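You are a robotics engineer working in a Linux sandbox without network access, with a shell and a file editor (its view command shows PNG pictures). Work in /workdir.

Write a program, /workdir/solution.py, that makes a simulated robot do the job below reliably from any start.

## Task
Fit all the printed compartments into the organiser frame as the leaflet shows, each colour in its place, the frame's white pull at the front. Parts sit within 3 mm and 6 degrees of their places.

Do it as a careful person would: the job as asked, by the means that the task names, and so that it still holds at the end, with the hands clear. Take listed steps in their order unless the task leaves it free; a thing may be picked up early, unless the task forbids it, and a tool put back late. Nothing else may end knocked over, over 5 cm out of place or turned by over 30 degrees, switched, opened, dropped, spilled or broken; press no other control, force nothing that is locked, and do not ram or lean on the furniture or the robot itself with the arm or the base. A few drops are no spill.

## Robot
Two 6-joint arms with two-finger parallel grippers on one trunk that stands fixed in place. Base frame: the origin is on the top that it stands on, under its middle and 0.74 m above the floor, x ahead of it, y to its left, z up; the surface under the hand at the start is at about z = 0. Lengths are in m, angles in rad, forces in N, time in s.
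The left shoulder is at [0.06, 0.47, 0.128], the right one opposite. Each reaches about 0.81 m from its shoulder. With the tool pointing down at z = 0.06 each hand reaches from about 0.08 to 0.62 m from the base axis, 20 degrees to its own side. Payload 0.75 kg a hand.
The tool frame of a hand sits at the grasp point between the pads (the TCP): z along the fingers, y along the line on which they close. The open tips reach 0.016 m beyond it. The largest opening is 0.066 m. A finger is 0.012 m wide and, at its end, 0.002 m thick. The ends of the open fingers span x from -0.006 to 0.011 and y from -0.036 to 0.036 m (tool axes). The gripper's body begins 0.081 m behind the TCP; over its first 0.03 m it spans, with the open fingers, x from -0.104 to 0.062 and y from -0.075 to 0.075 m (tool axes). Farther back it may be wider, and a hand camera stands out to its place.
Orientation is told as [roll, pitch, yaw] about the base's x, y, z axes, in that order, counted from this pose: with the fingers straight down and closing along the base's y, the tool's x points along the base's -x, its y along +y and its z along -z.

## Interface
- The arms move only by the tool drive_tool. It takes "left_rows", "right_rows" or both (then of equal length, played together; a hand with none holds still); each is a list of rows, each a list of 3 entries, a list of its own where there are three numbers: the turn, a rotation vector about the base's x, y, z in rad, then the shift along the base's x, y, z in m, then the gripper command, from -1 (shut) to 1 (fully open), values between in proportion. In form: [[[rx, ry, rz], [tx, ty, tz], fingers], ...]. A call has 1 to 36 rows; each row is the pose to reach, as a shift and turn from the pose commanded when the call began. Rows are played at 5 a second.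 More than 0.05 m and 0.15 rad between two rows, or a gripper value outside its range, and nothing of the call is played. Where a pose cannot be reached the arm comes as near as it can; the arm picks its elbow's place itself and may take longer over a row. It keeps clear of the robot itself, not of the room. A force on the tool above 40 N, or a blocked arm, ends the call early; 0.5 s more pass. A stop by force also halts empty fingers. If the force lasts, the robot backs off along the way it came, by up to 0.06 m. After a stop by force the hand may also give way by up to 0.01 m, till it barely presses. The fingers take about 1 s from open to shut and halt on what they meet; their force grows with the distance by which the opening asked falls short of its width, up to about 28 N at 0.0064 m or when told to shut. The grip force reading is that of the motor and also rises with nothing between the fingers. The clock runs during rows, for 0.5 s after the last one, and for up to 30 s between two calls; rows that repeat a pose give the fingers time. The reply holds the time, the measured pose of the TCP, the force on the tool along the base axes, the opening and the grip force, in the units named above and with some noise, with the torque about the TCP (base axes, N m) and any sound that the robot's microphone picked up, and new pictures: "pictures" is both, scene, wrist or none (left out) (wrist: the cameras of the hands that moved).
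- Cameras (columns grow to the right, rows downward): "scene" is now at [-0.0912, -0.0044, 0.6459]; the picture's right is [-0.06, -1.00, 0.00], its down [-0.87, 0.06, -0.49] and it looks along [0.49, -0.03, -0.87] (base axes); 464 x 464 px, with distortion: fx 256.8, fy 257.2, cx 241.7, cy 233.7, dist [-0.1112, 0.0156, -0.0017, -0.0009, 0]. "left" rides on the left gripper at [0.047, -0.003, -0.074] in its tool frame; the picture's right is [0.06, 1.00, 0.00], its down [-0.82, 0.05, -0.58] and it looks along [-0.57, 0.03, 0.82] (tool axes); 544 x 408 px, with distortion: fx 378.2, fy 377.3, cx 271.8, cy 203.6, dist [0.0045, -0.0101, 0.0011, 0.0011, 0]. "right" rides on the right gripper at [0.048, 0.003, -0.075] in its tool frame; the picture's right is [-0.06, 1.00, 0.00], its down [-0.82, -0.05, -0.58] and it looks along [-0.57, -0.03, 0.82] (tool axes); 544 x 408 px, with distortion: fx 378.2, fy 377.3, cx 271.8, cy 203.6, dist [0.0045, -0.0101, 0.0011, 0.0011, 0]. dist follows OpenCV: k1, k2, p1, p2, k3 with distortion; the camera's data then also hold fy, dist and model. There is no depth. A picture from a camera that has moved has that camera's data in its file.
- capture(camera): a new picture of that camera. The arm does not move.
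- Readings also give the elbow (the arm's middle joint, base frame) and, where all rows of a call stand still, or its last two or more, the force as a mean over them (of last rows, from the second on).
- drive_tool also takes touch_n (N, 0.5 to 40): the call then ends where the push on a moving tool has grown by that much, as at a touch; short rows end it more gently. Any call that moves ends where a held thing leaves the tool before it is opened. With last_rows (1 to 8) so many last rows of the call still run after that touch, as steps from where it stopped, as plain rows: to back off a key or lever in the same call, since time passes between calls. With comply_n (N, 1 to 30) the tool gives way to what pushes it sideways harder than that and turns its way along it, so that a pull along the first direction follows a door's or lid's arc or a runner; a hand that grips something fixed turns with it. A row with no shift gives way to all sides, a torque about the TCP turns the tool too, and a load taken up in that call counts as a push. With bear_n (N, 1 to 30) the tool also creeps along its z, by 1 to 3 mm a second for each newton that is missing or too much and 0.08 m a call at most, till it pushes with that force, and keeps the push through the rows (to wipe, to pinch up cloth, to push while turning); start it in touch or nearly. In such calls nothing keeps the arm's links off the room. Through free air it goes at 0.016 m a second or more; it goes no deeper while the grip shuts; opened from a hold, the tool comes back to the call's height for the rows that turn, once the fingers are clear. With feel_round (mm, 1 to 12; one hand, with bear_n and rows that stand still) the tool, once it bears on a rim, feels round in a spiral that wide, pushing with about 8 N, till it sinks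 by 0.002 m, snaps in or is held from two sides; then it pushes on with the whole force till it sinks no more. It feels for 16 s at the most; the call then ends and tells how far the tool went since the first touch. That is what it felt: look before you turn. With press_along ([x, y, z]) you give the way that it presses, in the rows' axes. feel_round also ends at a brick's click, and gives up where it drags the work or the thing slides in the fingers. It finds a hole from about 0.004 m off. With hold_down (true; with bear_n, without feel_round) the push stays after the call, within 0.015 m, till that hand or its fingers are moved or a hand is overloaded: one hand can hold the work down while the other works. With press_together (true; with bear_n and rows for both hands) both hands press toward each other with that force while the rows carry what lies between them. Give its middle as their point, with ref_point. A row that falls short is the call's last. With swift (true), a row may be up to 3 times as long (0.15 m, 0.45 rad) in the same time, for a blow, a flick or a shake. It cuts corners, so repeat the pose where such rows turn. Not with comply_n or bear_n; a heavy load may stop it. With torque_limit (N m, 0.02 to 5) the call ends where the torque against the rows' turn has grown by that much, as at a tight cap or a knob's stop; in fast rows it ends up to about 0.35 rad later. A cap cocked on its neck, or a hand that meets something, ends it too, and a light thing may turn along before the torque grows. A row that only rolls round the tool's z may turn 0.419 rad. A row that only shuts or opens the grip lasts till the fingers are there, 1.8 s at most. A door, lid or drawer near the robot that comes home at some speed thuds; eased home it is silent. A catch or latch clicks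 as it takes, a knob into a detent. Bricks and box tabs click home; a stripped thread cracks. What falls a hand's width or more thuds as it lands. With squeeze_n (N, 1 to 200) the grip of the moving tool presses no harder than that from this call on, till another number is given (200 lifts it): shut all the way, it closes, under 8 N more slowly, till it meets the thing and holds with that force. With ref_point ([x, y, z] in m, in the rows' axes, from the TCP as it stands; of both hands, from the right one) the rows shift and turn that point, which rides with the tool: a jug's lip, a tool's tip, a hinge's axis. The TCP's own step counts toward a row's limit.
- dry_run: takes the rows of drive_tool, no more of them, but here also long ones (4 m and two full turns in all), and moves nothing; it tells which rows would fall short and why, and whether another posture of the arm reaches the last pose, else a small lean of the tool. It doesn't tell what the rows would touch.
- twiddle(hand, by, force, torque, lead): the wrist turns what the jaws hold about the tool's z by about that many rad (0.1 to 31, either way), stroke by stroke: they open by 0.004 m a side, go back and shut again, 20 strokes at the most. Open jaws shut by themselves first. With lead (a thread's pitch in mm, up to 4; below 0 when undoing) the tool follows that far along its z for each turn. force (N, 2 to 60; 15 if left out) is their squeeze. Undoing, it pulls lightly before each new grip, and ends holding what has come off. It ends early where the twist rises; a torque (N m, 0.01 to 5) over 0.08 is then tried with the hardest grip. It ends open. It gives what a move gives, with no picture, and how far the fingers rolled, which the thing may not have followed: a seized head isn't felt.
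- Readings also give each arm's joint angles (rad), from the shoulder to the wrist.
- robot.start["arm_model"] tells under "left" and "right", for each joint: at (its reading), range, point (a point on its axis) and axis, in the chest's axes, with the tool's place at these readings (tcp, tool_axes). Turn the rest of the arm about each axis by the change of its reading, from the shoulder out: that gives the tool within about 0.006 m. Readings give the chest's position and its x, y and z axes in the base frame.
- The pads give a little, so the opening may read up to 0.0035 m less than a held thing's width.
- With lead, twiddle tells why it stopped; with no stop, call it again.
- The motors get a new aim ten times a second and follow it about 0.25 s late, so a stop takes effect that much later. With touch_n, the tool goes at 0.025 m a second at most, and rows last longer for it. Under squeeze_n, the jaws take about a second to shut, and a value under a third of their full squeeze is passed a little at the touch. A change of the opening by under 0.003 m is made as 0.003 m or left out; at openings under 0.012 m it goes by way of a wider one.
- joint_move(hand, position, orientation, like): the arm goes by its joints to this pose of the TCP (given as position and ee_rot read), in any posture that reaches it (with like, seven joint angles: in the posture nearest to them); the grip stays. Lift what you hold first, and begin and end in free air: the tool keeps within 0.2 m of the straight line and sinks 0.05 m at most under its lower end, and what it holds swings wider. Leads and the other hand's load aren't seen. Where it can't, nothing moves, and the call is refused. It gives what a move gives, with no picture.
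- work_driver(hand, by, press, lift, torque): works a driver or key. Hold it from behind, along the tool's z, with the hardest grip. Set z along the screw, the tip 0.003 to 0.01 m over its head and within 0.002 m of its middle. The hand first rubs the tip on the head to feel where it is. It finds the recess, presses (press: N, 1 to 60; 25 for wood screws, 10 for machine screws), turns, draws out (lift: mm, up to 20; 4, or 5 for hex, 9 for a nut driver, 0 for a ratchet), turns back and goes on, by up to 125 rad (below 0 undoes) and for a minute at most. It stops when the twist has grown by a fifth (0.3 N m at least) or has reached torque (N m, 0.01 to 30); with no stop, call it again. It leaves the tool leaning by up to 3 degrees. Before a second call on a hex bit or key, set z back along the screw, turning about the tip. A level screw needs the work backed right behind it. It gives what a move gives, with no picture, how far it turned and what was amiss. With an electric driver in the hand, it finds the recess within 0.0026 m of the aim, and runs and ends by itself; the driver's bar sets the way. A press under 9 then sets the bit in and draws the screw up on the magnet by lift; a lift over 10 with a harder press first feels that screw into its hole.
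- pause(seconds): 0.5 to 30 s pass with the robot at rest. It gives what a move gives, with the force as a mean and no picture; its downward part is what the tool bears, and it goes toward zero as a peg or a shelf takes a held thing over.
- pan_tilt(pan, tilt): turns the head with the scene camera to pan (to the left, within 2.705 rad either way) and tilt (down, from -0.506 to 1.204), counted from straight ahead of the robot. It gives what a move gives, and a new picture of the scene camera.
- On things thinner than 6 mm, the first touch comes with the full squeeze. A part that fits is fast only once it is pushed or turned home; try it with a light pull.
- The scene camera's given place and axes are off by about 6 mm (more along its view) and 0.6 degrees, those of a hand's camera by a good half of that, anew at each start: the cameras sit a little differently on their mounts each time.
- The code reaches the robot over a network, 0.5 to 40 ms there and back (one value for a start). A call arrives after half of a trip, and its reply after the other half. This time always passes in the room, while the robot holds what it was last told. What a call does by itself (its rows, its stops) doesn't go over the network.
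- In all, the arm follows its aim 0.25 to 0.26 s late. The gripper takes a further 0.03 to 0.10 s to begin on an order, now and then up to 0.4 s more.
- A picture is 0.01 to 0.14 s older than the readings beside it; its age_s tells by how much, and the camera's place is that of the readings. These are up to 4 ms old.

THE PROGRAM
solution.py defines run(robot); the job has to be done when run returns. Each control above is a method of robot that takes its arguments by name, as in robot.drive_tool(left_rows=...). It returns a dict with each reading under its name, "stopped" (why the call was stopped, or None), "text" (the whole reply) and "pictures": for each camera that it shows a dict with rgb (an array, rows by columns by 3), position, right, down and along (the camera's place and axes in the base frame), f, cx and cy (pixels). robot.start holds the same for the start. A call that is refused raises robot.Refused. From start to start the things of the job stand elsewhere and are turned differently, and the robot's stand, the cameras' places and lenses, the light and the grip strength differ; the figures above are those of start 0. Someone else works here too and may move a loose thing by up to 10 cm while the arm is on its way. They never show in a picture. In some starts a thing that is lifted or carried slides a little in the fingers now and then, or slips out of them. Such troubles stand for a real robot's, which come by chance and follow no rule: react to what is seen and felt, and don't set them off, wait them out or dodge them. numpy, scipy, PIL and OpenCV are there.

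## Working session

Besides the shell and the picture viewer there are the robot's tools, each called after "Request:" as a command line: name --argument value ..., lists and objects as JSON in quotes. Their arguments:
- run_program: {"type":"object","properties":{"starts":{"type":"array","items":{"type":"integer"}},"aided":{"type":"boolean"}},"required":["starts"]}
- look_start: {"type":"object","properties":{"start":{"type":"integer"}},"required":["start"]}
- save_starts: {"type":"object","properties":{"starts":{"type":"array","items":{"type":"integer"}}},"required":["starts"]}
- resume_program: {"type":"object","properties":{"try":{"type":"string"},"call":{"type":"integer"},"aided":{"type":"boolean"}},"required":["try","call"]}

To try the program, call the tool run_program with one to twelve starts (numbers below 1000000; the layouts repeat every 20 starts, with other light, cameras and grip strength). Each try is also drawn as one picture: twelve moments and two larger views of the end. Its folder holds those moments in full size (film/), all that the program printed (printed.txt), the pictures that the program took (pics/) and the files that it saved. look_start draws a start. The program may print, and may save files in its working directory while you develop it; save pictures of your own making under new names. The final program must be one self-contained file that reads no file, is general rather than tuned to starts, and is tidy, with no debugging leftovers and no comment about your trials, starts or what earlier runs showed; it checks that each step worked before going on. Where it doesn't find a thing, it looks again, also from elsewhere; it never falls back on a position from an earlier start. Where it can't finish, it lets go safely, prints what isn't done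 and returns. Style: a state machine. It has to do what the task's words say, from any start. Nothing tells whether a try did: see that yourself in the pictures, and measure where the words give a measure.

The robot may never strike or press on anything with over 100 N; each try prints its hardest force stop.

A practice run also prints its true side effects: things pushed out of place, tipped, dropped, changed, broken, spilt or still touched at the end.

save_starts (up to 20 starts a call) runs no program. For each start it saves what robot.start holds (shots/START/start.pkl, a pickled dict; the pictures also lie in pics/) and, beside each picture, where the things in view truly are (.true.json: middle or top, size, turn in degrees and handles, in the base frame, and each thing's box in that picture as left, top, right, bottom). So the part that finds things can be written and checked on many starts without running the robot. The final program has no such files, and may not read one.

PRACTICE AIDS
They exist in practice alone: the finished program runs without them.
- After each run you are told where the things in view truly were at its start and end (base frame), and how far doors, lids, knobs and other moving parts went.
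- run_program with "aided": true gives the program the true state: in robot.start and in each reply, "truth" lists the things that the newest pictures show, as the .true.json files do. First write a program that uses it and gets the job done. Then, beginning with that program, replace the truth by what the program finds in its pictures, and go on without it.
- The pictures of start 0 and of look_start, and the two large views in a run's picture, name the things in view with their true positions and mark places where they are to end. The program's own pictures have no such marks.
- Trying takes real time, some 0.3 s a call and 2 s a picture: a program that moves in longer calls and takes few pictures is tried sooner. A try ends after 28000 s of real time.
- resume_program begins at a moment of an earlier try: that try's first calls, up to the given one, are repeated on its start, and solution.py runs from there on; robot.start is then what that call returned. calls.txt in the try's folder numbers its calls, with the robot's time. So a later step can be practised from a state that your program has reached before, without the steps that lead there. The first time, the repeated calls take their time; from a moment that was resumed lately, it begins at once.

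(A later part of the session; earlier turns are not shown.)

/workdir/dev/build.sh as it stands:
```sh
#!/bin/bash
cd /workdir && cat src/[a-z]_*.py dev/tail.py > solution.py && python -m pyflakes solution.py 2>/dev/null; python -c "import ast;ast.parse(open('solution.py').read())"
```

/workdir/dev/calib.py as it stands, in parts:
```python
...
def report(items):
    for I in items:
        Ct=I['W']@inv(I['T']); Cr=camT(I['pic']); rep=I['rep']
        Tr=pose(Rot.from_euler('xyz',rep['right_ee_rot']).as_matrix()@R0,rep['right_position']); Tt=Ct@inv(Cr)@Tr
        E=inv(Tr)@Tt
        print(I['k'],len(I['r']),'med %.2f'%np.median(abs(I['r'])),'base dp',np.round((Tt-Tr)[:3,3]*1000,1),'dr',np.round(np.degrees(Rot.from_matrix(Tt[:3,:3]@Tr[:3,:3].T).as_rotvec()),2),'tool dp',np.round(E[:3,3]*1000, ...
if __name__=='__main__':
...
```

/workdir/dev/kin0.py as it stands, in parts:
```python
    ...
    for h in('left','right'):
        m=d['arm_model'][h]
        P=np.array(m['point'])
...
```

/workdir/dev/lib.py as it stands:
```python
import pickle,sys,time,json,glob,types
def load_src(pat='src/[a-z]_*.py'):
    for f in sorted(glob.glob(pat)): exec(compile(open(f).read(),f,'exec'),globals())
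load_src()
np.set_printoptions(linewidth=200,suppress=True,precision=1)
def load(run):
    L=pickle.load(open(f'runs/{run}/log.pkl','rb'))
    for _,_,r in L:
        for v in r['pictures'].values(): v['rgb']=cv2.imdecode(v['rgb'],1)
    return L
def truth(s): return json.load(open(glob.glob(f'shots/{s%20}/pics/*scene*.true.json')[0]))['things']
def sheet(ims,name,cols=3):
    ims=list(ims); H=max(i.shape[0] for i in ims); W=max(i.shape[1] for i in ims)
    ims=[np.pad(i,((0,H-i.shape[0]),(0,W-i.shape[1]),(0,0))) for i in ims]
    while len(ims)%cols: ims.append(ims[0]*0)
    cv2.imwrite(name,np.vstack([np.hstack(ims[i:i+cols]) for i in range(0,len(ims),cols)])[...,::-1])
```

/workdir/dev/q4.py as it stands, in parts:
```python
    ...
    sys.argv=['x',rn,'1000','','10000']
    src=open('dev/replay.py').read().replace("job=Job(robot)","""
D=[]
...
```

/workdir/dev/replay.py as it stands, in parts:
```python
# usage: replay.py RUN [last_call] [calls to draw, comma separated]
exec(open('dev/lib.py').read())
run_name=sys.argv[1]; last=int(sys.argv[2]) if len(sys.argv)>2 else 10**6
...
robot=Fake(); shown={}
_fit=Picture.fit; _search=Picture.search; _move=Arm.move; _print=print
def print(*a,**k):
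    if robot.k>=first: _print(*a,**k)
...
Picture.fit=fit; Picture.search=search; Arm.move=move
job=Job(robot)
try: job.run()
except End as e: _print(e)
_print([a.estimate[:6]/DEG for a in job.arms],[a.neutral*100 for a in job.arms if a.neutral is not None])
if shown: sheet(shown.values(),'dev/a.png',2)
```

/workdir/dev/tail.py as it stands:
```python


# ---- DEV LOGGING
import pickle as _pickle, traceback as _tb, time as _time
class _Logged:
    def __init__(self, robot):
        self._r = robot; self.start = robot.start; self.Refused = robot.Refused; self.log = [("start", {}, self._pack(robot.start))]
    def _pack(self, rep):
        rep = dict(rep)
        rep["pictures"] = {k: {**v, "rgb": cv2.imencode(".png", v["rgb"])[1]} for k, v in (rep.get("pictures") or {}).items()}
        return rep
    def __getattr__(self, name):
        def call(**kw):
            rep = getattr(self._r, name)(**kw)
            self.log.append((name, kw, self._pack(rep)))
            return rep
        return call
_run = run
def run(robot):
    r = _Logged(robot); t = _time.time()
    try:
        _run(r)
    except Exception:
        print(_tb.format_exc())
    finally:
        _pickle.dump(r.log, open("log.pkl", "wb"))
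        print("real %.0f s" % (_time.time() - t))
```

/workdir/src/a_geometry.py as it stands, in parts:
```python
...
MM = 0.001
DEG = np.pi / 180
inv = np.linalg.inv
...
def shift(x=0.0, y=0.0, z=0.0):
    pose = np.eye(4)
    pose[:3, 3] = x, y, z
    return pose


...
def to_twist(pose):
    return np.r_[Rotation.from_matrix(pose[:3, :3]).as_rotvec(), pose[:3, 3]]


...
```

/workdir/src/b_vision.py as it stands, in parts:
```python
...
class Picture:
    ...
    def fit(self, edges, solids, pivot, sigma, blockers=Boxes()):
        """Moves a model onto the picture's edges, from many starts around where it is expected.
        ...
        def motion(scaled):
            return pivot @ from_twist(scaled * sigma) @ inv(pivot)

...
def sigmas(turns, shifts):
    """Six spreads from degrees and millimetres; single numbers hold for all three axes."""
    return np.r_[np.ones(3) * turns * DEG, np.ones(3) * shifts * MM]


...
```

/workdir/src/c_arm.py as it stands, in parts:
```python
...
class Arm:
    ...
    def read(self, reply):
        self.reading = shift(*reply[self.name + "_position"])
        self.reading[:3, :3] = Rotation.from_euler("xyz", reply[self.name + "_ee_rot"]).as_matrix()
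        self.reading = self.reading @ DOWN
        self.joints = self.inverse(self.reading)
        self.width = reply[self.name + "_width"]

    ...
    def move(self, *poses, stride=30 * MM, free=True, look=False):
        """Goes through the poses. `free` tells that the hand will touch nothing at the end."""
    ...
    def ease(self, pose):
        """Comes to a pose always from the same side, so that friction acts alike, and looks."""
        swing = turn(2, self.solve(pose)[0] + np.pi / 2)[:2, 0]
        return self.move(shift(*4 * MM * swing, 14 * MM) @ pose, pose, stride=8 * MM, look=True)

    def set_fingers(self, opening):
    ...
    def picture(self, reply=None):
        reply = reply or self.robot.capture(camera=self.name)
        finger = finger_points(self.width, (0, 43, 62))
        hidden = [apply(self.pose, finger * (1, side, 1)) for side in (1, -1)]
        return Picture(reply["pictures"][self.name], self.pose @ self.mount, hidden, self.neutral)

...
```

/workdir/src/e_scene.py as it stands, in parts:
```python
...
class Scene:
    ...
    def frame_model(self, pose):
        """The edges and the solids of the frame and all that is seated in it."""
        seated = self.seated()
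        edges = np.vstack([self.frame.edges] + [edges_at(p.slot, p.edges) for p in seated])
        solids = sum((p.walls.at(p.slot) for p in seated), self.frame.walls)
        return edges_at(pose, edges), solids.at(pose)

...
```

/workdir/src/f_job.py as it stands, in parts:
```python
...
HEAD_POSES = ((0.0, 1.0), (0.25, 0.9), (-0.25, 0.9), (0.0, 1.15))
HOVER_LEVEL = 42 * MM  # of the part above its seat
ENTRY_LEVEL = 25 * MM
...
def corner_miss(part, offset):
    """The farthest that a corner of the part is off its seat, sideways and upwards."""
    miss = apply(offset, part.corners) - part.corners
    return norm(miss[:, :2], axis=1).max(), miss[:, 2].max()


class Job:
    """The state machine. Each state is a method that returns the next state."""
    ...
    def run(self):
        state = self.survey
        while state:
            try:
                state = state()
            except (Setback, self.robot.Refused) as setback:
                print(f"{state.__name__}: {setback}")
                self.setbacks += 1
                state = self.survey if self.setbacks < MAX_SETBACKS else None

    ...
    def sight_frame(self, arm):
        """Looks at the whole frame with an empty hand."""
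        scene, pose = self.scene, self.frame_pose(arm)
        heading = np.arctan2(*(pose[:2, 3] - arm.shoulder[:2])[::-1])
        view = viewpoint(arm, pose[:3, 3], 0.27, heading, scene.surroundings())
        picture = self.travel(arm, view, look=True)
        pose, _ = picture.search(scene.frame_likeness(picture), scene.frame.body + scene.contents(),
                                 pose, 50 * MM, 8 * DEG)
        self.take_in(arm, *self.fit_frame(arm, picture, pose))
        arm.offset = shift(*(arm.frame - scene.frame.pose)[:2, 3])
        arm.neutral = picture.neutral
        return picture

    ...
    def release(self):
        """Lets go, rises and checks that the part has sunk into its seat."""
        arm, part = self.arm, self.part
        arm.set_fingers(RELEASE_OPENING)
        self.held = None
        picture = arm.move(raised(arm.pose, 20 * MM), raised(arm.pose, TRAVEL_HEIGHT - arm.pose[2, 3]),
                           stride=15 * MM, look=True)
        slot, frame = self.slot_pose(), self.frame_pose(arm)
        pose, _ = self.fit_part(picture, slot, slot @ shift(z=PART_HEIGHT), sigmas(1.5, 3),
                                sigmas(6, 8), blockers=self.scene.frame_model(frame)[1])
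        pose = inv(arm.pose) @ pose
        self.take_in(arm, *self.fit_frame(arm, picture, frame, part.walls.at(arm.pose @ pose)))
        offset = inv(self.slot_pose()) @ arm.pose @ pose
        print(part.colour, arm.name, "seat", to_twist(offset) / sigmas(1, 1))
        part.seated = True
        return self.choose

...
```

View /workdir/dev/a.png

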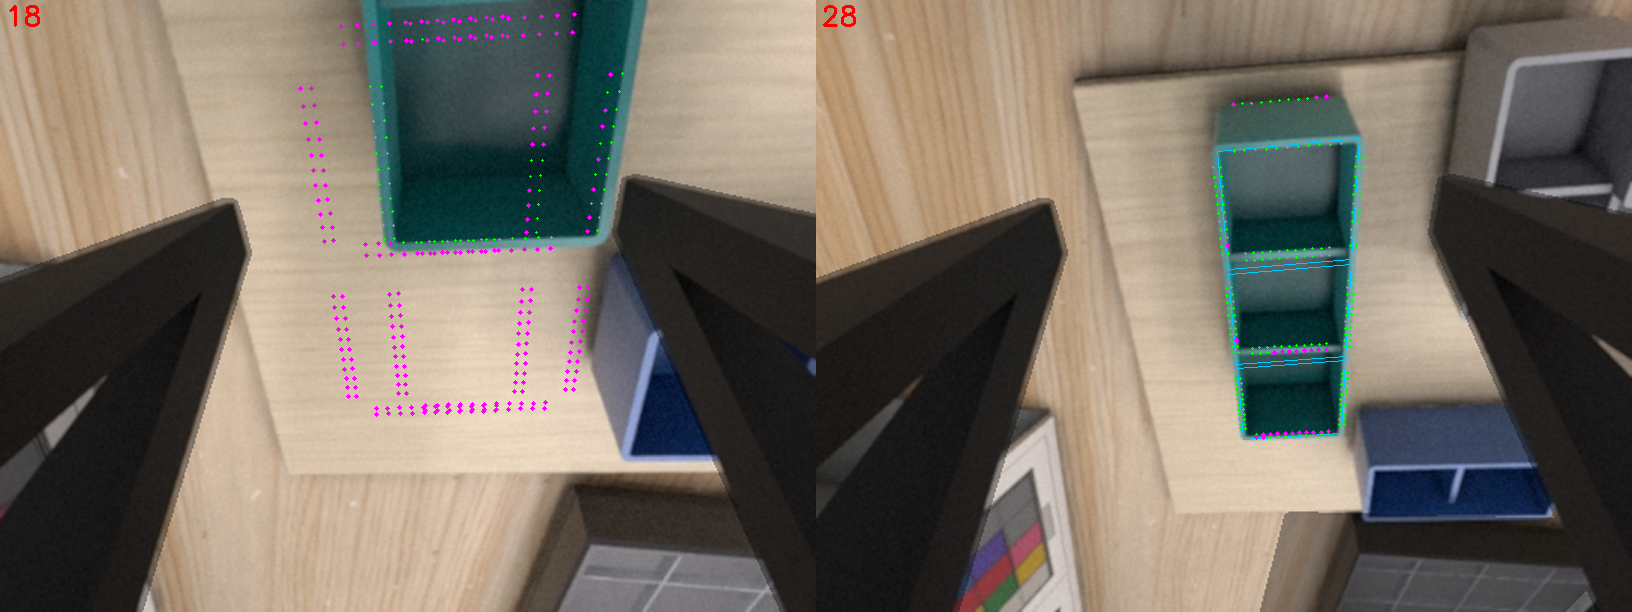

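```bash
cd /workdir; python dev/replay.py 012_start4 200 "" 1000 2>&1 | tail -1; cat > dev/q6.py <<'E'
# first sight of the frame: robustness
import sys
for rn,ks in (('012_start4',(6,16,21,24,27)),('012_start2',None),('012_start3',None),('012_start18',None),('011_start1',None)):
    sys.argv=['x',rn,'40','','10000']
    src=open('dev/replay.py').read().replace("job=Job(robot)","""
_ff=Job.fit_frame
def ff(j,arm,p,pose,*a,**k):
    if sys._getframe(1).f_code.co_name=='sight_frame':
        for sg in (sigmas(3,(6,6,10)),sigmas((4,4,4),(8,8,12))):
            q=pose; out=[]
            for it in range(3):
                f=_fit(p,*j.scene.frame_model(q),q,sg); q=f.motion@q; out.append('%.2f'%f.support)
            _print(rn,robot.k,out,to_twist(inv(pose)@q)/sigmas(1,1),end=' | ')
        _print()
    return _ff(j,arm,p,pose,*a,**k)
Job.fit_frame=ff
job=Job(robot)""").replace("_print([a.est","#").replace("_print(e)","pass")
    exec(src,{'sys':sys,'rn':rn})
E
python dev/q6.py
```

```text
[array([-0.1,  0.4, -0.9,  1.6,  0.3, -1.7]), array([ 0.3, -0.6,  0.3,  1.8, -3.3,  3.6])] [array([-2.,  0.], dtype=float32), array([-2.7, -3.2], dtype=float32)]
012_start4 6 ['0.69', '0.69', '0.69'] [-1.3 -0.8 -0.9  3.   4.5 -1.3] | 012_start4 6 ['0.69', '0.69', '0.69'] [-1.3 -0.8 -0.9  3.   4.5 -1.3] | 
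012_start4 16 ['0.59', '0.71', '0.71'] [  0.1  -3.9  -2.3 -14.9   9.4  -7.5] | 012_start4 16 ['0.48', '0.71', '0.71'] [  0.1  -3.9  -2.3 -14.9   9.4  -7.5] | 
012_start4 21 ['0.38', '0.68', '0.68'] [ -0.   -3.9  -3.3 -18.4  10.1  -9.3] | 012_start4 21 ['0.41', '0.68', '0.68'] [ -0.   -3.8  -3.3 -18.4  10.1  -9.3] | 
012_start4 24 ['0.38', '0.68', '0.68'] [ -0.1  -3.9  -4.2 -19.7   9.9  -9.7] | 012_start4 24 ['0.68', '0.68', '0.68'] [ -0.1  -3.9  -4.3 -19.7   9.9  -9.7] | 
012_start4 27 ['0.37', '0.71', '0.71'] [  0.1  -3.9  -3.3 -18.5  10.4  -9.5] | 012_start4 27 ['0.35', '0.54', '0.71'] [  0.1  -3.9  -3.3 -18.5  10.4  -9.5] | 
012_start2 6 ['0.77', '0.77', '0.77'] [-0.6  3.9 -4.3 12.2  1.2 -4.7] | 012_start2 6 ['0.77', '0.77', '0.77'] [-0.6  3.9 -4.3 12.2  1.2 -4.7] | 
012_start2 17 ['0.70', '0.70', '0.70'] [-0.7 -0.3 -1.1 -5.9  4.6 -1.7] | 012_start2 17 ['0.70', '0.70', '0.70'] [-0.7 -0.3 -1.1 -5.9  4.6 -1.7] | 
012_start2 29 ['0.74', '0.74', '0.74'] [-0.2  0.3  1.   0.8 -0.3 -0.6] | 012_start2 29 ['0.74', '0.74', '0.74'] [-0.2  0.3  1.   0.8 -0.3 -0.6] | 
012_start3 6 ['0.74', '0.74', '0.74'] [-3.4  1.4  1.3  3.   6.   1.7] | 012_start3 6 ['0.74', '0.74', '0.74'] [-3.4  1.4  1.3  3.   6.   1.7] | 
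012_start3 16 ['0.74', '0.74', '0.74'] [-0.1  0.2 -1.6  2.6  0.3  1.6] | 012_start3 16 ['0.74', '0.74', '0.74'] [-0.1  0.2 -1.6  2.6  0.3  1.6] | 
012_start3 29 ['0.72', '0.72', '0.72'] [-1.2 -2.4 -1.6 -5.7 -2.1  2.5] | 012_start3 29 ['0.72', '0.72', '0.72'] [-1.2 -2.4 -1.6 -5.7 -2.1  2.5] | 
012_start18 6 ['0.73', '0.73', '0.73'] [-0.6  1.3  1.4  2.3  7.   5.3] | 012_start18 6 ['0.73', '0.73', '0.73'] [-0.6  1.3  1.4  2.3  7.1  5.3] | 
012_start18 17 ['0.76', '0.76', '0.76'] [ 0.2  0.7 -0.9  2.1 -0.3  1.2] | 012_start18 17 ['0.76', '0.76', '0.76'] [ 0.2  0.7 -0.9  2.1 -0.3  1.2] | 
012_start18 30 ['0.74', '0.74', '0.74'] [ 1.1  2.   2.5  8.5  2.  -3.9] | 012_start18 30 ['0.74', '0.74', '0.74'] [ 1.1  2.   2.5  8.5  2.  -3.8] | 
011_start1 6 ['0.75', '0.76', '0.75'] [ 2.8  2.3  2.   8.9  0.3 -2.2] | 011_start1 6 ['0.75', '0.75', '0.75'] [ 2.8  2.3  2.   8.9  0.3 -2.2] | 
011_start1 16 ['0.78', '0.78', '0.78'] [-0.1 -1.1 -1.5 -4.3  4.1 -1.6] | 011_start1 16 ['0.78', '0.78', '0.78'] [-0.1 -1.1 -1.5 -4.3  4.1 -1.6] | 
```

```bash
cd /workdir; python - <<'E'
import re
p='src/f_job.py'; s=open(p).read()
s=s.replace('''                                 pose, 50 * MM, 8 * DEG)
''','''                                 pose, 50 * MM, 8 * DEG)
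        for _ in range(3):
            pose = picture.fit(*scene.frame_model(pose), pose, sigmas(3, (7, 7, 10))).motion @ pose
''')
s=re.sub(r'\n *print\("  (hover|low|caught)".*','',s)
s=s.replace('''        print(part.colour, arm.name, "seat", to_twist(offset) / sigmas(1, 1))
''','''        if max(corner_miss(part, offset)) > 2.2 * MM:
            print(part.colour, arm.name, "seat", to_twist(offset) / sigmas(1, 1))
''')
s=s.replace("HOVER_LEVEL = 42","HOVER_LEVEL = 44")
s=s.replace('print(f"{state.__name__}: {setback}")','print(f"{len(self.robot.log)} {state.__name__}: {str(setback)[:75]}")')
open(p,'w').write(s)
p='src/c_arm.py'; s=open(p).read()
s=s.replace('''        return self.move(shift(*4 * MM * swing, 14 * MM) @ pose, pose, stride=8 * MM, look=True)
''','''        before = shift(*5 * MM * swing, 14 * MM) @ pose
        return self.move(before, before, before, pose, stride=8 * MM, look=True)
''')
open(p,'w').write(s)
E
dev/build.sh
```

```text
(no output)
```

Request:
run_program --starts '[0,5,6,7,8,9,10,11,12,13,14,15]'

```text
start 0: the program ran to its end; ended at 320 s after 144 calls; force stops 0; side effects: none; picture: runs/013_start0/film.png
truly, at the start (base frame, m): organiser frame middle [0.376, -0.045, 0.014], turned -90.0 degrees; corner compartment middle [0.412, 0.293, 0.028], turned 2.0 degrees; long compartment middle [0.438, -0.354, 0.028], turned -91.0 degrees; square compartment middle [0.229, -0.265, 0.028], turned -83.0 degrees; double compartment middle [0.447, 0.174, 0.028], turned 142.0 degrees; double compartment middle [0.338, -0.284, 0.028], turned -28.0 degrees; double compartment middle [0.237, 0.164, 0.028], turned 2.0 degrees; square compartment middle [0.321, 0.147, 0.028], turned -94.0 degrees; square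 compartment middle [0.228, -0.355, 0.028], turned -96.0 degrees; corner compartment middle [0.331, -0.414, 0.028], turned -91.0 degrees; square compartment middle [0.232, 0.32, 0.028], turned 28.0 degrees; square compartment middle [0.31, 0.257, 0.028], turned -78.0 degrees; parts board middle [0.333, -0.352, 0.005], turned -91.0 degrees; parts board middle [0.34, 0.228, 0.005], turned -88.0 degrees; leaflet middle [0.625, -0.065, 0.133], turned -90.0 degrees
truly, at the end (base frame, m): organiser frame middle [0.263, -0.04, 0.014], turned -92.0 degrees; corner compartment middle [0.317, 0.026, 0.027], turned -92.0 degrees; long compartment middle [0.335, -0.088, 0.027], turned -92.0 degrees; square compartment middle [0.204, 0.007, 0.027], turned -91.0 degrees; double compartment middle [0.269, -0.04, 0.027], turned 88.0 degrees; double compartment middle [0.29, -0.109, 0.027], turned 88.0 degrees; double compartment middle [0.228, 0.052, 0.027], turned 88.0 degrees; square compartment middle [0.249, 0.005, 0.027], turned -92.0 degrees; square compartment middle [0.245, -0.084, 0.027], turned -92.0 degrees; corner compartment middle [0.222, -0.106, 0.027], turned -92.0 degrees; square compartment middle [0.293, 0.004, 0.027], turned -3.0 degrees; square compartment middle [0.201, -0.037, 0.027], turned -91.0 degrees; parts board middle [0.333, -0.352, 0.005], turned -91.0 degrees; parts board middle [0.34, 0.228, 0.005], turned -88.0 degrees
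real 446 s

start 5: the program ran to its end; ended at 320 s after 146 calls; force stops 0; side effects: none; picture: runs/013_start5/film.png
truly, at the start (base frame, m): organiser frame middle [0.405, -0.015, 0.014], turned -90.0 degrees; corner compartment middle [0.47, 0.332, 0.028], turned 5.0 degrees; long compartment middle [0.486, -0.283, 0.028], turned -82.0 degrees; square compartment middle [0.266, -0.229, 0.028], turned -74.0 degrees; double compartment middle [0.509, 0.204, 0.028], turned 102.0 degrees; double compartment middle [0.374, -0.244, 0.028], turned 8.0 degrees; double compartment middle [0.301, 0.196, 0.028], turned 5.0 degrees; square compartment middle [0.386, 0.194, 0.028], turned 76.0 degrees; square compartment middle [0.279, -0.318, 0.028], turned -87.0 degrees; corner compartment middle [0.391, -0.36, 0.028], turned -82.0 degrees; square compartment middle [0.3, 0.34, 0.028], turned -85.0 degrees; square compartment middle [0.37, 0.292, 0.028], turned -75.0 degrees; parts board middle [0.382, -0.298, 0.005], turned -82.0 degrees; parts board middle [0.4, 0.264, 0.005], turned -85.0 degrees; leaflet middle [0.675, -0.015, 0.133], turned -90.0 degrees
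truly, at the end (base frame, m): organiser frame middle [0.262, -0.013, 0.014], turned -93.0 degrees; corner compartment middle [0.315, 0.053, 0.027], turned -93.0 degrees; long compartment middle [0.334, -0.061, 0.027], turned -93.0 degrees; square compartment middle [0.202, 0.035, 0.027], turned -92.0 degrees; double compartment middle [0.268, -0.013, 0.027], turned 87.0 degrees; double compartment middle [0.288, -0.082, 0.027], turned 88.0 degrees; double compartment middle [0.226, 0.079, 0.027], turned 88.0 degrees; square compartment middle [0.247, 0.033, 0.027], turned -4.0 degrees; square compartment middle [0.244, -0.056, 0.027], turned -3.0 degrees; corner compartment middle [0.22, -0.078, 0.027], turned -92.0 degrees; square compartment middle [0.292, 0.031, 0.027], turned -93.0 degrees; square compartment middle [0.2, -0.01, 0.027], turned -92.0 degrees; parts board middle [0.382, -0.298, 0.005], turned -82.0 degrees; parts board middle [0.4, 0.264, 0.005], turned -85.0 degrees
real 464 s

start 6: the program ran to its end; ended at 343 s after 142 calls; force stops 0; side effects: og c is still touched; picture: runs/013_start6/film.png
truly, at the start (base frame, m): organiser frame middle [0.398, 0.02, 0.014], turned -89.0 degrees; corner compartment middle [0.47, 0.382, 0.028], turned 0.0 degrees; long compartment middle [0.509, -0.289, 0.028], turned 27.0 degrees; square compartment middle [0.298, -0.169, 0.028], turned -92.0 degrees; double compartment middle [0.48, 0.24, 0.028], turned -90.0 degrees; double compartment middle [0.396, -0.217, 0.028], turned -10.0 degrees; double compartment middle [0.29, 0.26, 0.028], turned 0.0 degrees; square compartment middle [0.384, 0.257, 0.028], turned 162.0 degrees; square compartment middle [0.282, -0.258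, 0.028], turned -105.0 degrees; corner compartment middle [0.352, -0.351, 0.028], turned 169.0 degrees; square compartment middle [0.29, 0.4, 0.028], turned -86.0 degrees; square compartment middle [0.367, 0.35, 0.028], turned -80.0 degrees; parts board middle [0.386, -0.271, 0.005], turned -100.0 degrees; parts board middle [0.395, 0.32, 0.005], turned -90.0 degrees; leaflet middle [0.675, 0.008, 0.133], turned -91.0 degrees
truly, at the end (base frame, m): organiser frame middle [0.239, 0.009, 0.014], turned -89.0 degrees; corner compartment middle [0.289, 0.077, 0.027], turned -89.0 degrees; long compartment middle [0.314, -0.035, 0.027], turned 91.0 degrees; square compartment middle [0.18, 0.03, 0.094], turned -89.0 degrees; double compartment middle [0.245, 0.01, 0.027], turned -89.0 degrees; double compartment middle [0.268, -0.058, 0.027], turned 91.0 degrees; double compartment middle [0.199, 0.099, 0.027], turned 91.0 degrees; square compartment middle [0.222, 0.054, 0.027], turned 90.0 degrees; square compartment middle [0.223, -0.036, 0.027], turned -89.0 degrees; corner compartment middle [0.352, -0.351, 0.028], turned 169.0 degrees; square compartment middle [0.267, 0.054, 0.027], turned -179.0 degrees; square compartment middle [0.177, 0.009, 0.027], turned -89.0 degrees; parts board middle [0.395, 0.32, 0.005], turned -90.0 degrees; parts board middle [0.386, -0.271, 0.005], turned -100.0 degrees
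127 carry: the right arm stopped: out of reach
131 carry: the right arm stopped: out of reach
134 carry: the right arm stopped: out of reach
137 carry: the right arm stopped: out of reach
140 carry: the right arm stopped: out of reach
143 carry: the right arm stopped: out of reach
real 486 s

start 7: the program ran to its end; ended at 332 s after 148 calls; force stops 0; side effects: none; picture: runs/013_start7/film.png
truly, at the start (base frame, m): organiser frame middle [0.387, -0.065, 0.014], turned -96.0 degrees; corner compartment middle [0.472, 0.279, 0.028], turned -2.0 degrees; long compartment middle [0.477, -0.386, 0.028], turned -101.0 degrees; square compartment middle [0.287, -0.262, 0.028], turned -93.0 degrees; double compartment middle [0.474, 0.147, 0.028], turned -173.0 degrees; double compartment middle [0.384, -0.312, 0.028], turned -11.0 degrees; double compartment middle [0.288, 0.163, 0.028], turned -2.0 degrees; square compartment middle [0.37, 0.14, 0.028], turned -98.0 degrees; square compartment middle [0.27, -0.35, 0.028], turned -106.0 degrees; corner compartment middle [0.362, -0.426, 0.028], turned -101.0 degrees; square compartment middle [0.293, 0.303, 0.028], turned -88.0 degrees; square compartment middle [0.382, 0.234, 0.028], turned -110.0 degrees; parts board middle [0.374, -0.365, 0.005], turned -101.0 degrees; parts board middle [0.395, 0.219, 0.005], turned -92.0 degrees; leaflet middle [0.668, -0.082, 0.133], turned -89.0 degrees
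truly, at the end (base frame, m): organiser frame middle [0.263, -0.05, 0.014], turned -92.0 degrees; corner compartment middle [0.317, 0.016, 0.027], turned -92.0 degrees; long compartment middle [0.336, -0.098, 0.027], turned -92.0 degrees; square compartment middle [0.203, -0.003, 0.027], turned -92.0 degrees; double compartment middle [0.269, -0.05, 0.027], turned 88.0 degrees; double compartment middle [0.289, -0.119, 0.027], turned 88.0 degrees; double compartment middle [0.227, 0.042, 0.027], turned 88.0 degrees; square compartment middle [0.248, -0.004, 0.027], turned -92.0 degrees; square compartment middle [0.246, -0.094, 0.027], turned -91.0 degrees; corner compartment middle [0.221, -0.116, 0.027], turned -92.0 degrees; square compartment middle [0.293, -0.006, 0.027], turned -92.0 degrees; square compartment middle [0.202, -0.047, 0.027], turned -92.0 degrees; parts board middle [0.374, -0.365, 0.005], turned -101.0 degrees; parts board middle [0.395, 0.219, 0.005], turned -92.0 degrees
real 499 s

start 8: the program ran to its end; ended at 327 s after 145 calls; force stops 0; side effects: none; picture: runs/013_start8/film.png
truly, at the start (base frame, m): organiser frame middle [0.383, 0.032, 0.014], turned -93.0 degrees; corner compartment middle [0.463, 0.376, 0.028], turned 3.0 degrees; long compartment middle [0.462, -0.272, 0.028], turned -98.0 degrees; square compartment middle [0.265, -0.159, 0.028], turned -90.0 degrees; double compartment middle [0.48, 0.235, 0.028], turned -87.0 degrees; double compartment middle [0.365, -0.203, 0.028], turned -8.0 degrees; double compartment middle [0.289, 0.245, 0.028], turned 3.0 degrees; square compartment middle [0.373, 0.23, 0.028], turned -93.0 degrees; square compartment middle [0.268, -0.266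, 0.028], turned -156.0 degrees; corner compartment middle [0.349, -0.319, 0.028], turned -98.0 degrees; square compartment middle [0.282, 0.385, 0.028], turned -83.0 degrees; square compartment middle [0.362, 0.339, 0.028], turned -77.0 degrees; parts board middle [0.358, -0.257, 0.005], turned -98.0 degrees; parts board middle [0.391, 0.311, 0.005], turned -87.0 degrees; leaflet middle [0.679, 0.05, 0.133], turned -90.0 degrees
truly, at the end (base frame, m): organiser frame middle [0.258, 0.023, 0.014], turned -88.0 degrees; corner compartment middle [0.306, 0.093, 0.027], turned -88.0 degrees; long compartment middle [0.332, -0.019, 0.027], turned -88.0 degrees; square compartment middle [0.195, 0.066, 0.027], turned -87.0 degrees; double compartment middle [0.263, 0.024, 0.027], turned -89.0 degrees; double compartment middle [0.289, -0.043, 0.027], turned 92.0 degrees; double compartment middle [0.215, 0.112, 0.027], turned 92.0 degrees; square compartment middle [0.24, 0.067, 0.027], turned -88.0 degrees; square compartment middle [0.243, -0.022, 0.027], turned -88.0 degrees; corner compartment middle [0.221, -0.045, 0.027], turned -88.0 degrees; square compartment middle [0.284, 0.069, 0.027], turned -176.0 degrees; square compartment middle [0.196, 0.022, 0.027], turned -88.0 degrees; parts board middle [0.391, 0.311, 0.005], turned -87.0 degrees; parts board middle [0.358, -0.257, 0.005], turned -98.0 degrees
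real 472 s

start 9: the program ran to its end; ended at 183 s after 76 calls; force stops 0; side effects: og a is still touched; picture: runs/013_start9/film.png
truly, at the start (base frame, m): organiser frame middle [0.36, -0.008, 0.014], turned -98.0 degrees; corner compartment middle [0.47, 0.332, 0.028], turned 0.0 degrees; long compartment middle [0.476, -0.298, 0.028], turned -90.0 degrees; square compartment middle [0.265, -0.214, 0.028], turned -82.0 degrees; double compartment middle [0.474, 0.208, 0.028], turned -59.0 degrees; double compartment middle [0.37, -0.243, 0.028], turned 0.0 degrees; double compartment middle [0.29, 0.21, 0.028], turned 0.0 degrees; square compartment middle [0.373, 0.19, 0.028], turned -96.0 degrees; square compartment middle [0.266, -0.304, 0.028], turned -95.0 degrees; corner compartment middle [0.371, -0.36, 0.028], turned -90.0 degrees; square compartment middle [0.275, 0.356, 0.028], turned 70.0 degrees; square compartment middle [0.381, 0.318, 0.028], turned 176.0 degrees; parts board middle [0.371, -0.298, 0.005], turned -90.0 degrees; parts board middle [0.395, 0.27, 0.005], turned -90.0 degrees; leaflet middle [0.67, 0.007, 0.133], turned -90.0 degrees
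truly, at the end (base frame, m): organiser frame middle [0.242, 0.0, 0.014], turned -87.0 degrees; corner compartment middle [0.29, 0.072, 0.09], turned -87.0 degrees; long compartment middle [0.315, 0.004, 0.027], turned -87.0 degrees; square compartment middle [0.265, -0.214, 0.028], turned -82.0 degrees; double compartment middle [0.474, 0.208, 0.028], turned -59.0 degrees; double compartment middle [0.37, -0.243, 0.028], turned 0.0 degrees; double compartment middle [0.29, 0.21, 0.028], turned 0.0 degrees; square compartment middle [0.373, 0.19, 0.028], turned -96.0 degrees; square compartment middle [0.266, -0.304, 0.028], turned -95.0 degrees; corner compartment middle [0.371, -0.36, 0.028], turned -90.0 degrees; square compartment middle [0.275, 0.356, 0.028], turned 70.0 degrees; square compartment middle [0.381, 0.318, 0.028], turned 176.0 degrees; parts board middle [0.395, 0.27, 0.005], turned -90.0 degrees; parts board middle [0.371, -0.298, 0.005], turned -90.0 degrees; leaflet middle [0.67, 0.007, 0.133], turned -90.0 degrees
61 insert: the frame is not where it was
65 carry: the frame is not where it was
68 carry: the frame is not where it was
71 carry: the frame is not where it was
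74 carry: the frame is not where it was
77 carry: the frame is not where it was
real 297 s

start 10: the program ran to its end; ended at 198 s after 72 calls; force stops 0; side effects: og d is still touched; picture: runs/013_start10/film.png
truly, at the start (base frame, m): organiser frame middle [0.355, -0.081, 0.014], turned -87.0 degrees; corner compartment middle [0.411, 0.286, 0.028], turned 6.0 degrees; long compartment middle [0.443, -0.362, 0.028], turned -88.0 degrees; square compartment middle [0.23, -0.284, 0.028], turned -80.0 degrees; double compartment middle [0.45, 0.128, 0.028], turned -60.0 degrees; double compartment middle [0.336, -0.311, 0.028], turned 2.0 degrees; double compartment middle [0.245, 0.145, 0.028], turned 6.0 degrees; square compartment middle [0.33, 0.134, 0.028], turned -90.0 degrees; square compartment middle [0.233, -0.374, 0.028], turned -93.0 degrees; corner compartment middle [0.34, -0.428, 0.028], turned -88.0 degrees; square compartment middle [0.23, 0.284, 0.028], turned -80.0 degrees; square compartment middle [0.312, 0.243, 0.028], turned -74.0 degrees; parts board middle [0.338, -0.366, 0.005], turned -88.0 degrees; parts board middle [0.343, 0.216, 0.005], turned -84.0 degrees
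truly, at the end (base frame, m): organiser frame middle [0.254, -0.075, 0.014], turned -91.0 degrees; corner compartment middle [0.305, -0.007, 0.027], turned -91.0 degrees; long compartment middle [0.327, -0.121, 0.027], turned -91.0 degrees; square compartment middle [0.23, -0.284, 0.028], turned -80.0 degrees; double compartment middle [0.257, -0.038, 0.095], turned -91.0 degrees; double compartment middle [0.282, -0.142, 0.027], turned 89.0 degrees; double compartment middle [0.245, 0.145, 0.028], turned 6.0 degrees; square compartment middle [0.33, 0.134, 0.028], turned -90.0 degrees; square compartment middle [0.233, -0.374, 0.028], turned -93.0 degrees; corner compartment middle [0.34, -0.428, 0.028], turned -88.0 degrees; square compartment middle [0.23, 0.284, 0.028], turned -80.0 degrees; square compartment middle [0.312, 0.243, 0.028], turned -74.0 degrees; parts board middle [0.338, -0.366, 0.005], turned -88.0 degrees; parts board middle [0.343, 0.216, 0.005], turned -84.0 degrees; leaflet middle [0.625, -0.065, 0.133], turned -90.0 degrees
57 carry: the left arm stopped: out of reach
61 carry: the left arm stopped: out of reach
64 carry: the left arm stopped: out of reach
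67 carry: the left arm stopped: out of reach
70 carry: the left arm stopped: out of reach
73 carry: the left arm stopped: out of reach
real 303 s

start 11: the program ran to its end; ended at 410 s after 202 calls; force stops 0; side effects: none; picture: runs/013_start11/film.png
truly, at the start (base frame, m): organiser frame middle [0.373, 0.063, 0.014], turned -87.0 degrees; corner compartment middle [0.448, 0.434, 0.028], turned 5.0 degrees; long compartment middle [0.482, -0.209, 0.028], turned -87.0 degrees; square compartment middle [0.286, -0.149, 0.028], turned 149.0 degrees; double compartment middle [0.457, 0.296, 0.028], turned 50.0 degrees; double compartment middle [0.374, -0.159, 0.028], turned 3.0 degrees; double compartment middle [0.28, 0.296, 0.028], turned 5.0 degrees; square compartment middle [0.364, 0.283, 0.028], turned -91.0 degrees; square compartment middle [0.272, -0.223, 0.028], turned -92.0 degrees; corner compartment middle [0.38, -0.275, 0.028], turned -87.0 degrees; square compartment middle [0.267, 0.435, 0.028], turned -81.0 degrees; square compartment middle [0.348, 0.392, 0.028], turned -75.0 degrees; parts board middle [0.377, -0.213, 0.005], turned -87.0 degrees; parts board middle [0.379, 0.365, 0.005], turned -85.0 degrees; leaflet middle [0.667, 0.078, 0.133], turned -91.0 degrees
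truly, at the end (base frame, m): organiser frame middle [0.257, 0.049, 0.014], turned -90.0 degrees; corner compartment middle [0.308, 0.116, 0.027], turned -90.0 degrees; long compartment middle [0.33, 0.004, 0.027], turned -90.0 degrees; square compartment middle [0.196, 0.095, 0.027], turned -179.0 degrees; double compartment middle [0.262, 0.05, 0.027], turned -90.0 degrees; double compartment middle [0.285, -0.018, 0.027], turned 90.0 degrees; double compartment middle [0.218, 0.14, 0.027], turned 90.0 degrees; square compartment middle [0.241, 0.095, 0.027], turned -90.0 degrees; square compartment middle [0.241, 0.005, 0.027], turned -90.0 degrees; corner compartment middle [0.217, -0.017, 0.027], turned -90.0 degrees; square compartment middle [0.286, 0.095, 0.027], turned 180.0 degrees; square compartment middle [0.195, 0.049, 0.027], turned -90.0 degrees; parts board middle [0.379, 0.365, 0.005], turned -85.0 degrees; parts board middle [0.377, -0.213, 0.005], turned -87.0 degrees
173 insert: the yellow part catches on a rim
real 621 s

start 12: the program ran to its end; ended at 295 s after 120 calls; force stops 3, the hardest at 40 N; side effects: none; picture: runs/013_start12/film.png
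truly, at the start (base frame, m): organiser frame middle [0.411, 0.087, 0.014], turned -91.0 degrees; corner compartment middle [0.484, 0.438, 0.028], turned 1.0 degrees; long compartment middle [0.477, -0.2, 0.028], turned -89.0 degrees; square compartment middle [0.266, -0.118, 0.028], turned -81.0 degrees; double compartment middle [0.484, 0.318, 0.028], turned -161.0 degrees; double compartment middle [0.371, -0.147, 0.028], turned 1.0 degrees; double compartment middle [0.307, 0.296, 0.028], turned 18.0 degrees; square compartment middle [0.39, 0.295, 0.028], turned -95.0 degrees; square compartment middle [0.267, -0.208, 0.028], turned -94.0 degrees; corner compartment middle [0.373, -0.264, 0.028], turned -89.0 degrees; square compartment middle [0.289, 0.424, 0.028], turned 95.0 degrees; square compartment middle [0.382, 0.405, 0.028], turned -79.0 degrees; parts board middle [0.372, -0.202, 0.005], turned -89.0 degrees; parts board middle [0.41, 0.375, 0.005], turned -89.0 degrees; leaflet middle [0.67, 0.01, 0.133], turned -88.0 degrees
truly, at the end (base frame, m): organiser frame middle [0.274, -0.001, 0.014], turned -85.0 degrees; corner compartment middle [0.319, 0.071, 0.027], turned -84.0 degrees; long compartment middle [0.352, -0.04, 0.027], turned -85.0 degrees; square compartment middle [0.258, -0.166, 0.028], turned -77.0 degrees; double compartment middle [0.28, -0.001, 0.027], turned 95.0 degrees; double compartment middle [0.309, -0.066, 0.027], turned 95.0 degrees; double compartment middle [0.307, 0.296, 0.028], turned 18.0 degrees; square compartment middle [0.255, 0.042, 0.027], turned -175.0 degrees; square compartment middle [0.262, -0.047, 0.027], turned -85.0 degrees; corner compartment middle [0.375, -0.303, 0.028], turned -85.0 degrees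; square compartment middle [0.299, 0.047, 0.027], turned 5.0 degrees; square compartment middle [0.382, 0.405, 0.028], turned -79.0 degrees; parts board middle [0.37, -0.241, 0.005], turned -85.0 degrees; parts board middle [0.41, 0.375, 0.005], turned -89.0 degrees
13 slide_frame: the left arm stopped: out of reach
104 approach: the right arm stopped: stopped in row 11 (right hand): the force on the too
109 approach: the right arm stopped: stopped in row 21 (right hand): the force on the too
113 approach: the right arm stopped: stopped in row 20 (right hand): the force on the too
117 approach: the right arm stopped: stopped in row 11 (right hand): the arm was blocked;
121 approach: the right arm stopped: stopped in row 10 (right hand): the arm was blocked;
real 420 s

start 13: the program ran to its end; ended at 345 s after 155 calls; force stops 0; side effects: none; picture: runs/013_start13/film.png
truly, at the start (base frame, m): organiser frame middle [0.347, 0.036, 0.014], turned -100.0 degrees; corner compartment middle [0.43, 0.385, 0.028], turned 2.0 degrees; long compartment middle [0.429, -0.305, 0.028], turned -102.0 degrees; square compartment middle [0.242, -0.165, 0.028], turned 2.0 degrees; double compartment middle [0.444, 0.243, 0.028], turned -88.0 degrees; double compartment middle [0.317, -0.229, 0.028], turned 173.0 degrees; double compartment middle [0.254, 0.258, 0.028], turned 2.0 degrees; square compartment middle [0.354, 0.223, 0.028], turned 11.0 degrees; square compartment middle [0.222, -0.265, 0.028], turned -107.0 degrees; corner compartment middle [0.313, -0.343, 0.028], turned -102.0 degrees; square compartment middle [0.249, 0.397, 0.028], turned -84.0 degrees; square compartment middle [0.337, 0.363, 0.028], turned 170.0 degrees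; parts board middle [0.326, -0.283, 0.005], turned -102.0 degrees; leaflet middle [0.625, 0.035, 0.133], turned -90.0 degrees; parts board middle [0.357, 0.321, 0.005], turned -88.0 degrees
truly, at the end (base frame, m): organiser frame middle [0.258, 0.009, 0.014], turned -87.0 degrees; corner compartment middle [0.305, 0.079, 0.027], turned -87.0 degrees; long compartment middle [0.335, -0.033, 0.027], turned -87.0 degrees; square compartment middle [0.195, 0.051, 0.027], turned 4.0 degrees; double compartment middle [0.265, 0.009, 0.027], turned -87.0 degrees; double compartment middle [0.291, -0.058, 0.027], turned -87.0 degrees; double compartment middle [0.215, 0.096, 0.027], turned 94.0 degrees; square compartment middle [0.24, 0.052, 0.027], turned 3.0 degrees; square compartment middle [0.245, -0.037, 0.027], turned -87.0 degrees; corner compartment middle [0.222, -0.06, 0.027], turned -87.0 degrees; square compartment middle [0.284, 0.055, 0.027], turned -177.0 degrees; square compartment middle [0.197, 0.006, 0.027], turned -177.0 degrees; parts board middle [0.357, 0.321, 0.005], turned -88.0 degrees; parts board middle [0.326, -0.283, 0.005], turned -102.0 degrees
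45 grip: the blue part is not where it was
real 520 s

start 14: the program ran to its end; ended at 330 s after 147 calls; force stops 0; side effects: none; picture: runs/013_start14/film.png
truly, at the start (base frame, m): organiser frame middle [0.366, 0.031, 0.014], turned -94.0 degrees; corner compartment middle [0.407, 0.388, 0.028], turned 5.0 degrees; long compartment middle [0.451, -0.261, 0.028], turned -93.0 degrees; square compartment middle [0.246, -0.165, 0.028], turned -85.0 degrees; double compartment middle [0.429, 0.247, 0.028], turned -85.0 degrees; double compartment middle [0.349, -0.2, 0.028], turned -3.0 degrees; double compartment middle [0.238, 0.252, 0.028], turned 5.0 degrees; square compartment middle [0.303, 0.237, 0.028], turned -149.0 degrees; square compartment middle [0.241, -0.255, 0.028], turned -98.0 degrees; corner compartment middle [0.343, -0.317, 0.028], turned -93.0 degrees; square compartment middle [0.224, 0.379, 0.028], turned 62.0 degrees; square compartment middle [0.307, 0.348, 0.028], turned -75.0 degrees; parts board middle [0.347, -0.255, 0.005], turned -93.0 degrees; parts board middle [0.337, 0.32, 0.005], turned -85.0 degrees; leaflet middle [0.626, -0.004, 0.133], turned -91.0 degrees
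truly, at the end (base frame, m): organiser frame middle [0.255, 0.019, 0.014], turned -87.0 degrees; corner compartment middle [0.304, 0.089, 0.027], turned -88.0 degrees; long compartment middle [0.331, -0.022, 0.027], turned -87.0 degrees; square compartment middle [0.191, 0.061, 0.027], turned -88.0 degrees; double compartment middle [0.261, 0.019, 0.027], turned -87.0 degrees; double compartment middle [0.287, -0.048, 0.027], turned 92.0 degrees; double compartment middle [0.212, 0.108, 0.027], turned 93.0 degrees; square compartment middle [0.237, 0.063, 0.027], turned 92.0 degrees; square compartment middle [0.241, -0.026, 0.027], turned -86.0 degrees; corner compartment middle [0.22, -0.05, 0.027], turned -87.0 degrees; square compartment middle [0.282, 0.065, 0.027], turned 1.0 degrees; square compartment middle [0.194, 0.017, 0.027], turned -88.0 degrees; parts board middle [0.337, 0.32, 0.005], turned -85.0 degrees; parts board middle [0.347, -0.255, 0.005], turned -93.0 degrees
real 481 s

start 15: the program ran to its end; ended at 189 s after 56 calls; force stops 0; side effects: none; picture: runs/013_start15/film.png
truly, at the start (base frame, m): organiser frame middle [0.381, 0.071, 0.014], turned -85.0 degrees; corner compartment middle [0.436, 0.42, 0.028], turned 130.0 degrees; long compartment middle [0.428, -0.211, 0.028], turned -92.0 degrees; square compartment middle [0.22, -0.12, 0.028], turned -84.0 degrees; double compartment middle [0.429, 0.287, 0.028], turned -95.0 degrees; double compartment middle [0.325, -0.153, 0.028], turned -2.0 degrees; double compartment middle [0.223, 0.335, 0.028], turned -164.0 degrees; square compartment middle [0.323, 0.296, 0.028], turned -101.0 degrees; square compartment middle [0.218, -0.21, 0.028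], turned -97.0 degrees; corner compartment middle [0.321, -0.27, 0.028], turned -92.0 degrees; square compartment middle [0.245, 0.445, 0.028], turned -3.0 degrees; square compartment middle [0.325, 0.406, 0.028], turned -85.0 degrees; parts board middle [0.323, -0.208, 0.005], turned -92.0 degrees; parts board middle [0.351, 0.374, 0.005], turned -95.0 degrees; leaflet middle [0.625, 0.085, 0.133], turned -90.0 degrees
truly, at the end (base frame, m): organiser frame middle [0.256, 0.056, 0.014], turned -87.0 degrees; corner compartment middle [0.436, 0.42, 0.028], turned 130.0 degrees; long compartment middle [0.331, 0.015, 0.027], turned -87.0 degrees; square compartment middle [0.22, -0.12, 0.028], turned -84.0 degrees; double compartment middle [0.429, 0.287, 0.028], turned -95.0 degrees; double compartment middle [0.325, -0.153, 0.028], turned -2.0 degrees; double compartment middle [0.223, 0.335, 0.028], turned -164.0 degrees; square compartment middle [0.323, 0.296, 0.028], turned -101.0 degrees; square compartment middle [0.218, -0.21, 0.028], turned -97.0 degrees; corner compartment middle [0.321, -0.27, 0.028], turned -92.0 degrees; square compartment middle [0.245, 0.445, 0.028], turned -3.0 degrees; square compartment middle [0.325, 0.406, 0.028], turned -85.0 degrees; parts board middle [0.351, 0.374, 0.005], turned -95.0 degrees; leaflet middle [0.625, 0.085, 0.133], turned -90.0 degrees; parts board middle [0.323, -0.208, 0.005], turned -92.0 degrees
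31 approach: the orange part is not where it was
37 approach: the orange part is not where it was
42 approach: the orange part is not where it was
47 approach: the orange part is not where it was
52 approach: the orange part is not where it was
57 approach: the orange part is not where it was
real 258 s
```

```bash
cd /workdir; cat > dev/q7.py <<'E'
exec(open('dev/lib.py').read())
np.set_printoptions(precision=3)
for rn,ks in (('013_start6',(126,)),('013_start10',(56,)),('013_start12',(12,102,103,108))):
    L=load(rn)
    for k in ks:
        n,kw,r=L[k]; side='left' if 'left_rows' in kw else 'right'
        print(rn,k,n,len(kw.get(side+'_rows',[])),r['text'][:330].replace('\n',' | '))
        print('  q',np.array(r[side+'_joint angles']),np.array(r[side+'_position']),np.array(r[side+'_ee_rot']))
print([(j['range']) for j in L[0][2]['arm_model']['left']['joints']] if 'joints' in L[0][2]['arm_model']['left'] else L[0][2]['arm_model']['left'])
E
python dev/q7.py; python dev/replay.py 013_start12 104 "" 98 2>&1 | grep -v "fit fit_" | tail
```

```text
013_start6 126 drive_tool 13 time: 291.9 | left_position: [0.269, 0.4629, 0.2065] | left_ee_rot: [0.005, 0.021, -0.002] | left_contact_force: [-2.4, -0.2, -2.5] | left_wrist_torque: [-0.02, -0.19, 0.01] | left_width: 0.0538 | left_grasp_force: 0.0 | left_joint angles: [0.038, -0.482, 0.0, 2.105, -0.005, 1.541, 0.035] | left_elbow: [-0.026, 0.4731, 0.4209] | right_position: [
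  q [ 1.342  0.646  0.     0.986 -0.014  1.522  1.349] [0.181 0.041 0.114] [-0.014 -0.012 -0.005]
013_start10 56 drive_tool 14 time: 137.7 | left_position: [0.2537, -0.079, 0.1213] | left_ee_rot: [0.003, -0.339, -0.053] | left_contact_force: [-4.9, 20.9, -4.2] | left_wrist_torque: [-0.29, -0.12, -0.09] | left_width: 0.0427 | left_grasp_force: 25.7 | left_joint angles: [1.342, 0.831, 0.0, 0.661, -0.325, 1.555, 1.278] | left_elbow: [0.1189, 0.215, 0.2859] | left hand out o
  q [ 1.342  0.831  0.     0.661 -0.325  1.555  1.278] [ 0.254 -0.079  0.121] [ 0.003 -0.339 -0.053]
013_start12 12 drive_tool 2 time: 36.3 | left_position: [0.2737, 0.1161, 0.029] | left_ee_rot: [0.026, 0.009, 0.117] | left_contact_force: [0.2, -1.7, -0.5] | left_mean force: [0.37, -1.28, -0.18] | left_wrist_torque: [0.04, -0.03, -0.02] | left_width: 0.0239 | left_grasp_force: 0.0 | left_joint angles: [1.028, 0.37, 0.0, 1.756, -0.003, 1.045, 1.147] | left_elbow: [0.145, 0
  q [ 1.028  0.37   0.     1.756 -0.003  1.045  1.147] [0.274 0.116 0.029] [0.026 0.009 0.117]
013_start12 102 drive_tool 16 time: 239.7 | left_position: [0.2694, 0.4555, 0.2114] | left_ee_rot: [0.002, 0.002, 0.055] | left_contact_force: [0.9, -0.5, -6.3] | left_wrist_torque: [-0.09, -0.31, 0.03] | left_width: 0.0538 | left_grasp_force: 0.1 | left_joint angles: [0.07, -0.494, 0.0, 2.096, -0.002, 1.541, 0.126] | left_elbow: [-0.029, 0.476, 0.4202] | right_position: [0.2
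  q [ 0.07  -0.494  0.     2.096 -0.002  1.541  0.126] [0.269 0.456 0.211] [0.002 0.002 0.055]
013_start12 103 drive_tool 13 time: 242.3 | left_position: [0.2694, 0.4558, 0.2119] | left_ee_rot: [0.002, 0.0, 0.055] | left_contact_force: [0.0, -0.1, -1.3] | left_wrist_torque: [-0.04, -0.19, 0.01] | left_width: 0.0538 | left_grasp_force: 0.1 | left_joint angles: [0.07, -0.494, 0.0, 2.094, -0.002, 1.543, 0.126] | left_elbow: [-0.0301, 0.4761, 0.4199] | right_position: [0.4
  q [-0.182  0.223  0.     1.538  0.119  1.429 -0.204] [ 0.467 -0.521  0.152] [0.126 0.026 0.004]
013_start12 108 drive_tool 21 time: 257.3 | left_position: [0.2692, 0.4558, 0.2119] | left_ee_rot: [0.002, 0.002, 0.055] | left_contact_force: [0.0, 1.2, -0.1] | left_wrist_torque: [-0.02, -0.08, 0.02] | left_width: 0.0658 | left_grasp_force: 0.1 | left_joint angles: [0.07, -0.494, 0.0, 2.094, -0.002, 1.545, 0.126] | left_elbow: [-0.0291, 0.4759, 0.42] | right_position: [0.55
  q [-0.159  0.538  0.     1.1    0.136  1.55  -0.192] [ 0.553 -0.522  0.138] [0.141 0.017 0.028]
{'at': [0.87493, 0.10786, 0.0, 1.335, 0.00035, 1.71444, 0.87074], 'range': [[-3.05433, 3.05433], [-1.81514, 1.22173], [0.0, 0.0], [0.03491, 3.10669], [-3.05433, 3.05433], [-1.8326, 2.19911], [-3.05433, 3.05433]], 'point': [[0.06, 0.47, -0.048], [0.06, 0.47, 0.0], [0.06, 0.47, 0.0], [0.1187, 0.3998, 0.2919], [0.2458, 0.2475, 0.3174], [0.3094, 0.1714, 0.3301], [0.3083, 0.1726, 0.2254]], 'axis': [[0.0, 0.0, -1.0], [0.7675, 0.641, 0.0], [0.0, 0.0, 0.0], [0.7675, 0.641, 0.0], [-0.6358, 0.7613, -0.1276], [0.7676, 0.641, -0.0003], [0.0103, -0.0119, 0.9999]], 'slides': [False, False, False, False, False, False, False], 'tcp': [0.3074, 0.1738, 0.1304], 'tool_axes': [[-0.9999, 0.0034, 0.0096], [0.0035, 0.9999, 0.0118], [-0.0095, 0.0119, -0.9999]]}
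During handling of the above exception, another exception occurred:

Traceback (most recent call last):
  File "/workdir/dev/replay.py", line 51, in <module>
    try: job.run()
         ~~~~~~~^^
  File "src/f_job.py", line 38, in run
    print(f"{len(self.robot.log)} {state.__name__}: {str(setback)[:75]}")
             ~~~^^^^^^^^^^^^^^^^
TypeError: object of type 'function' has no len()
```

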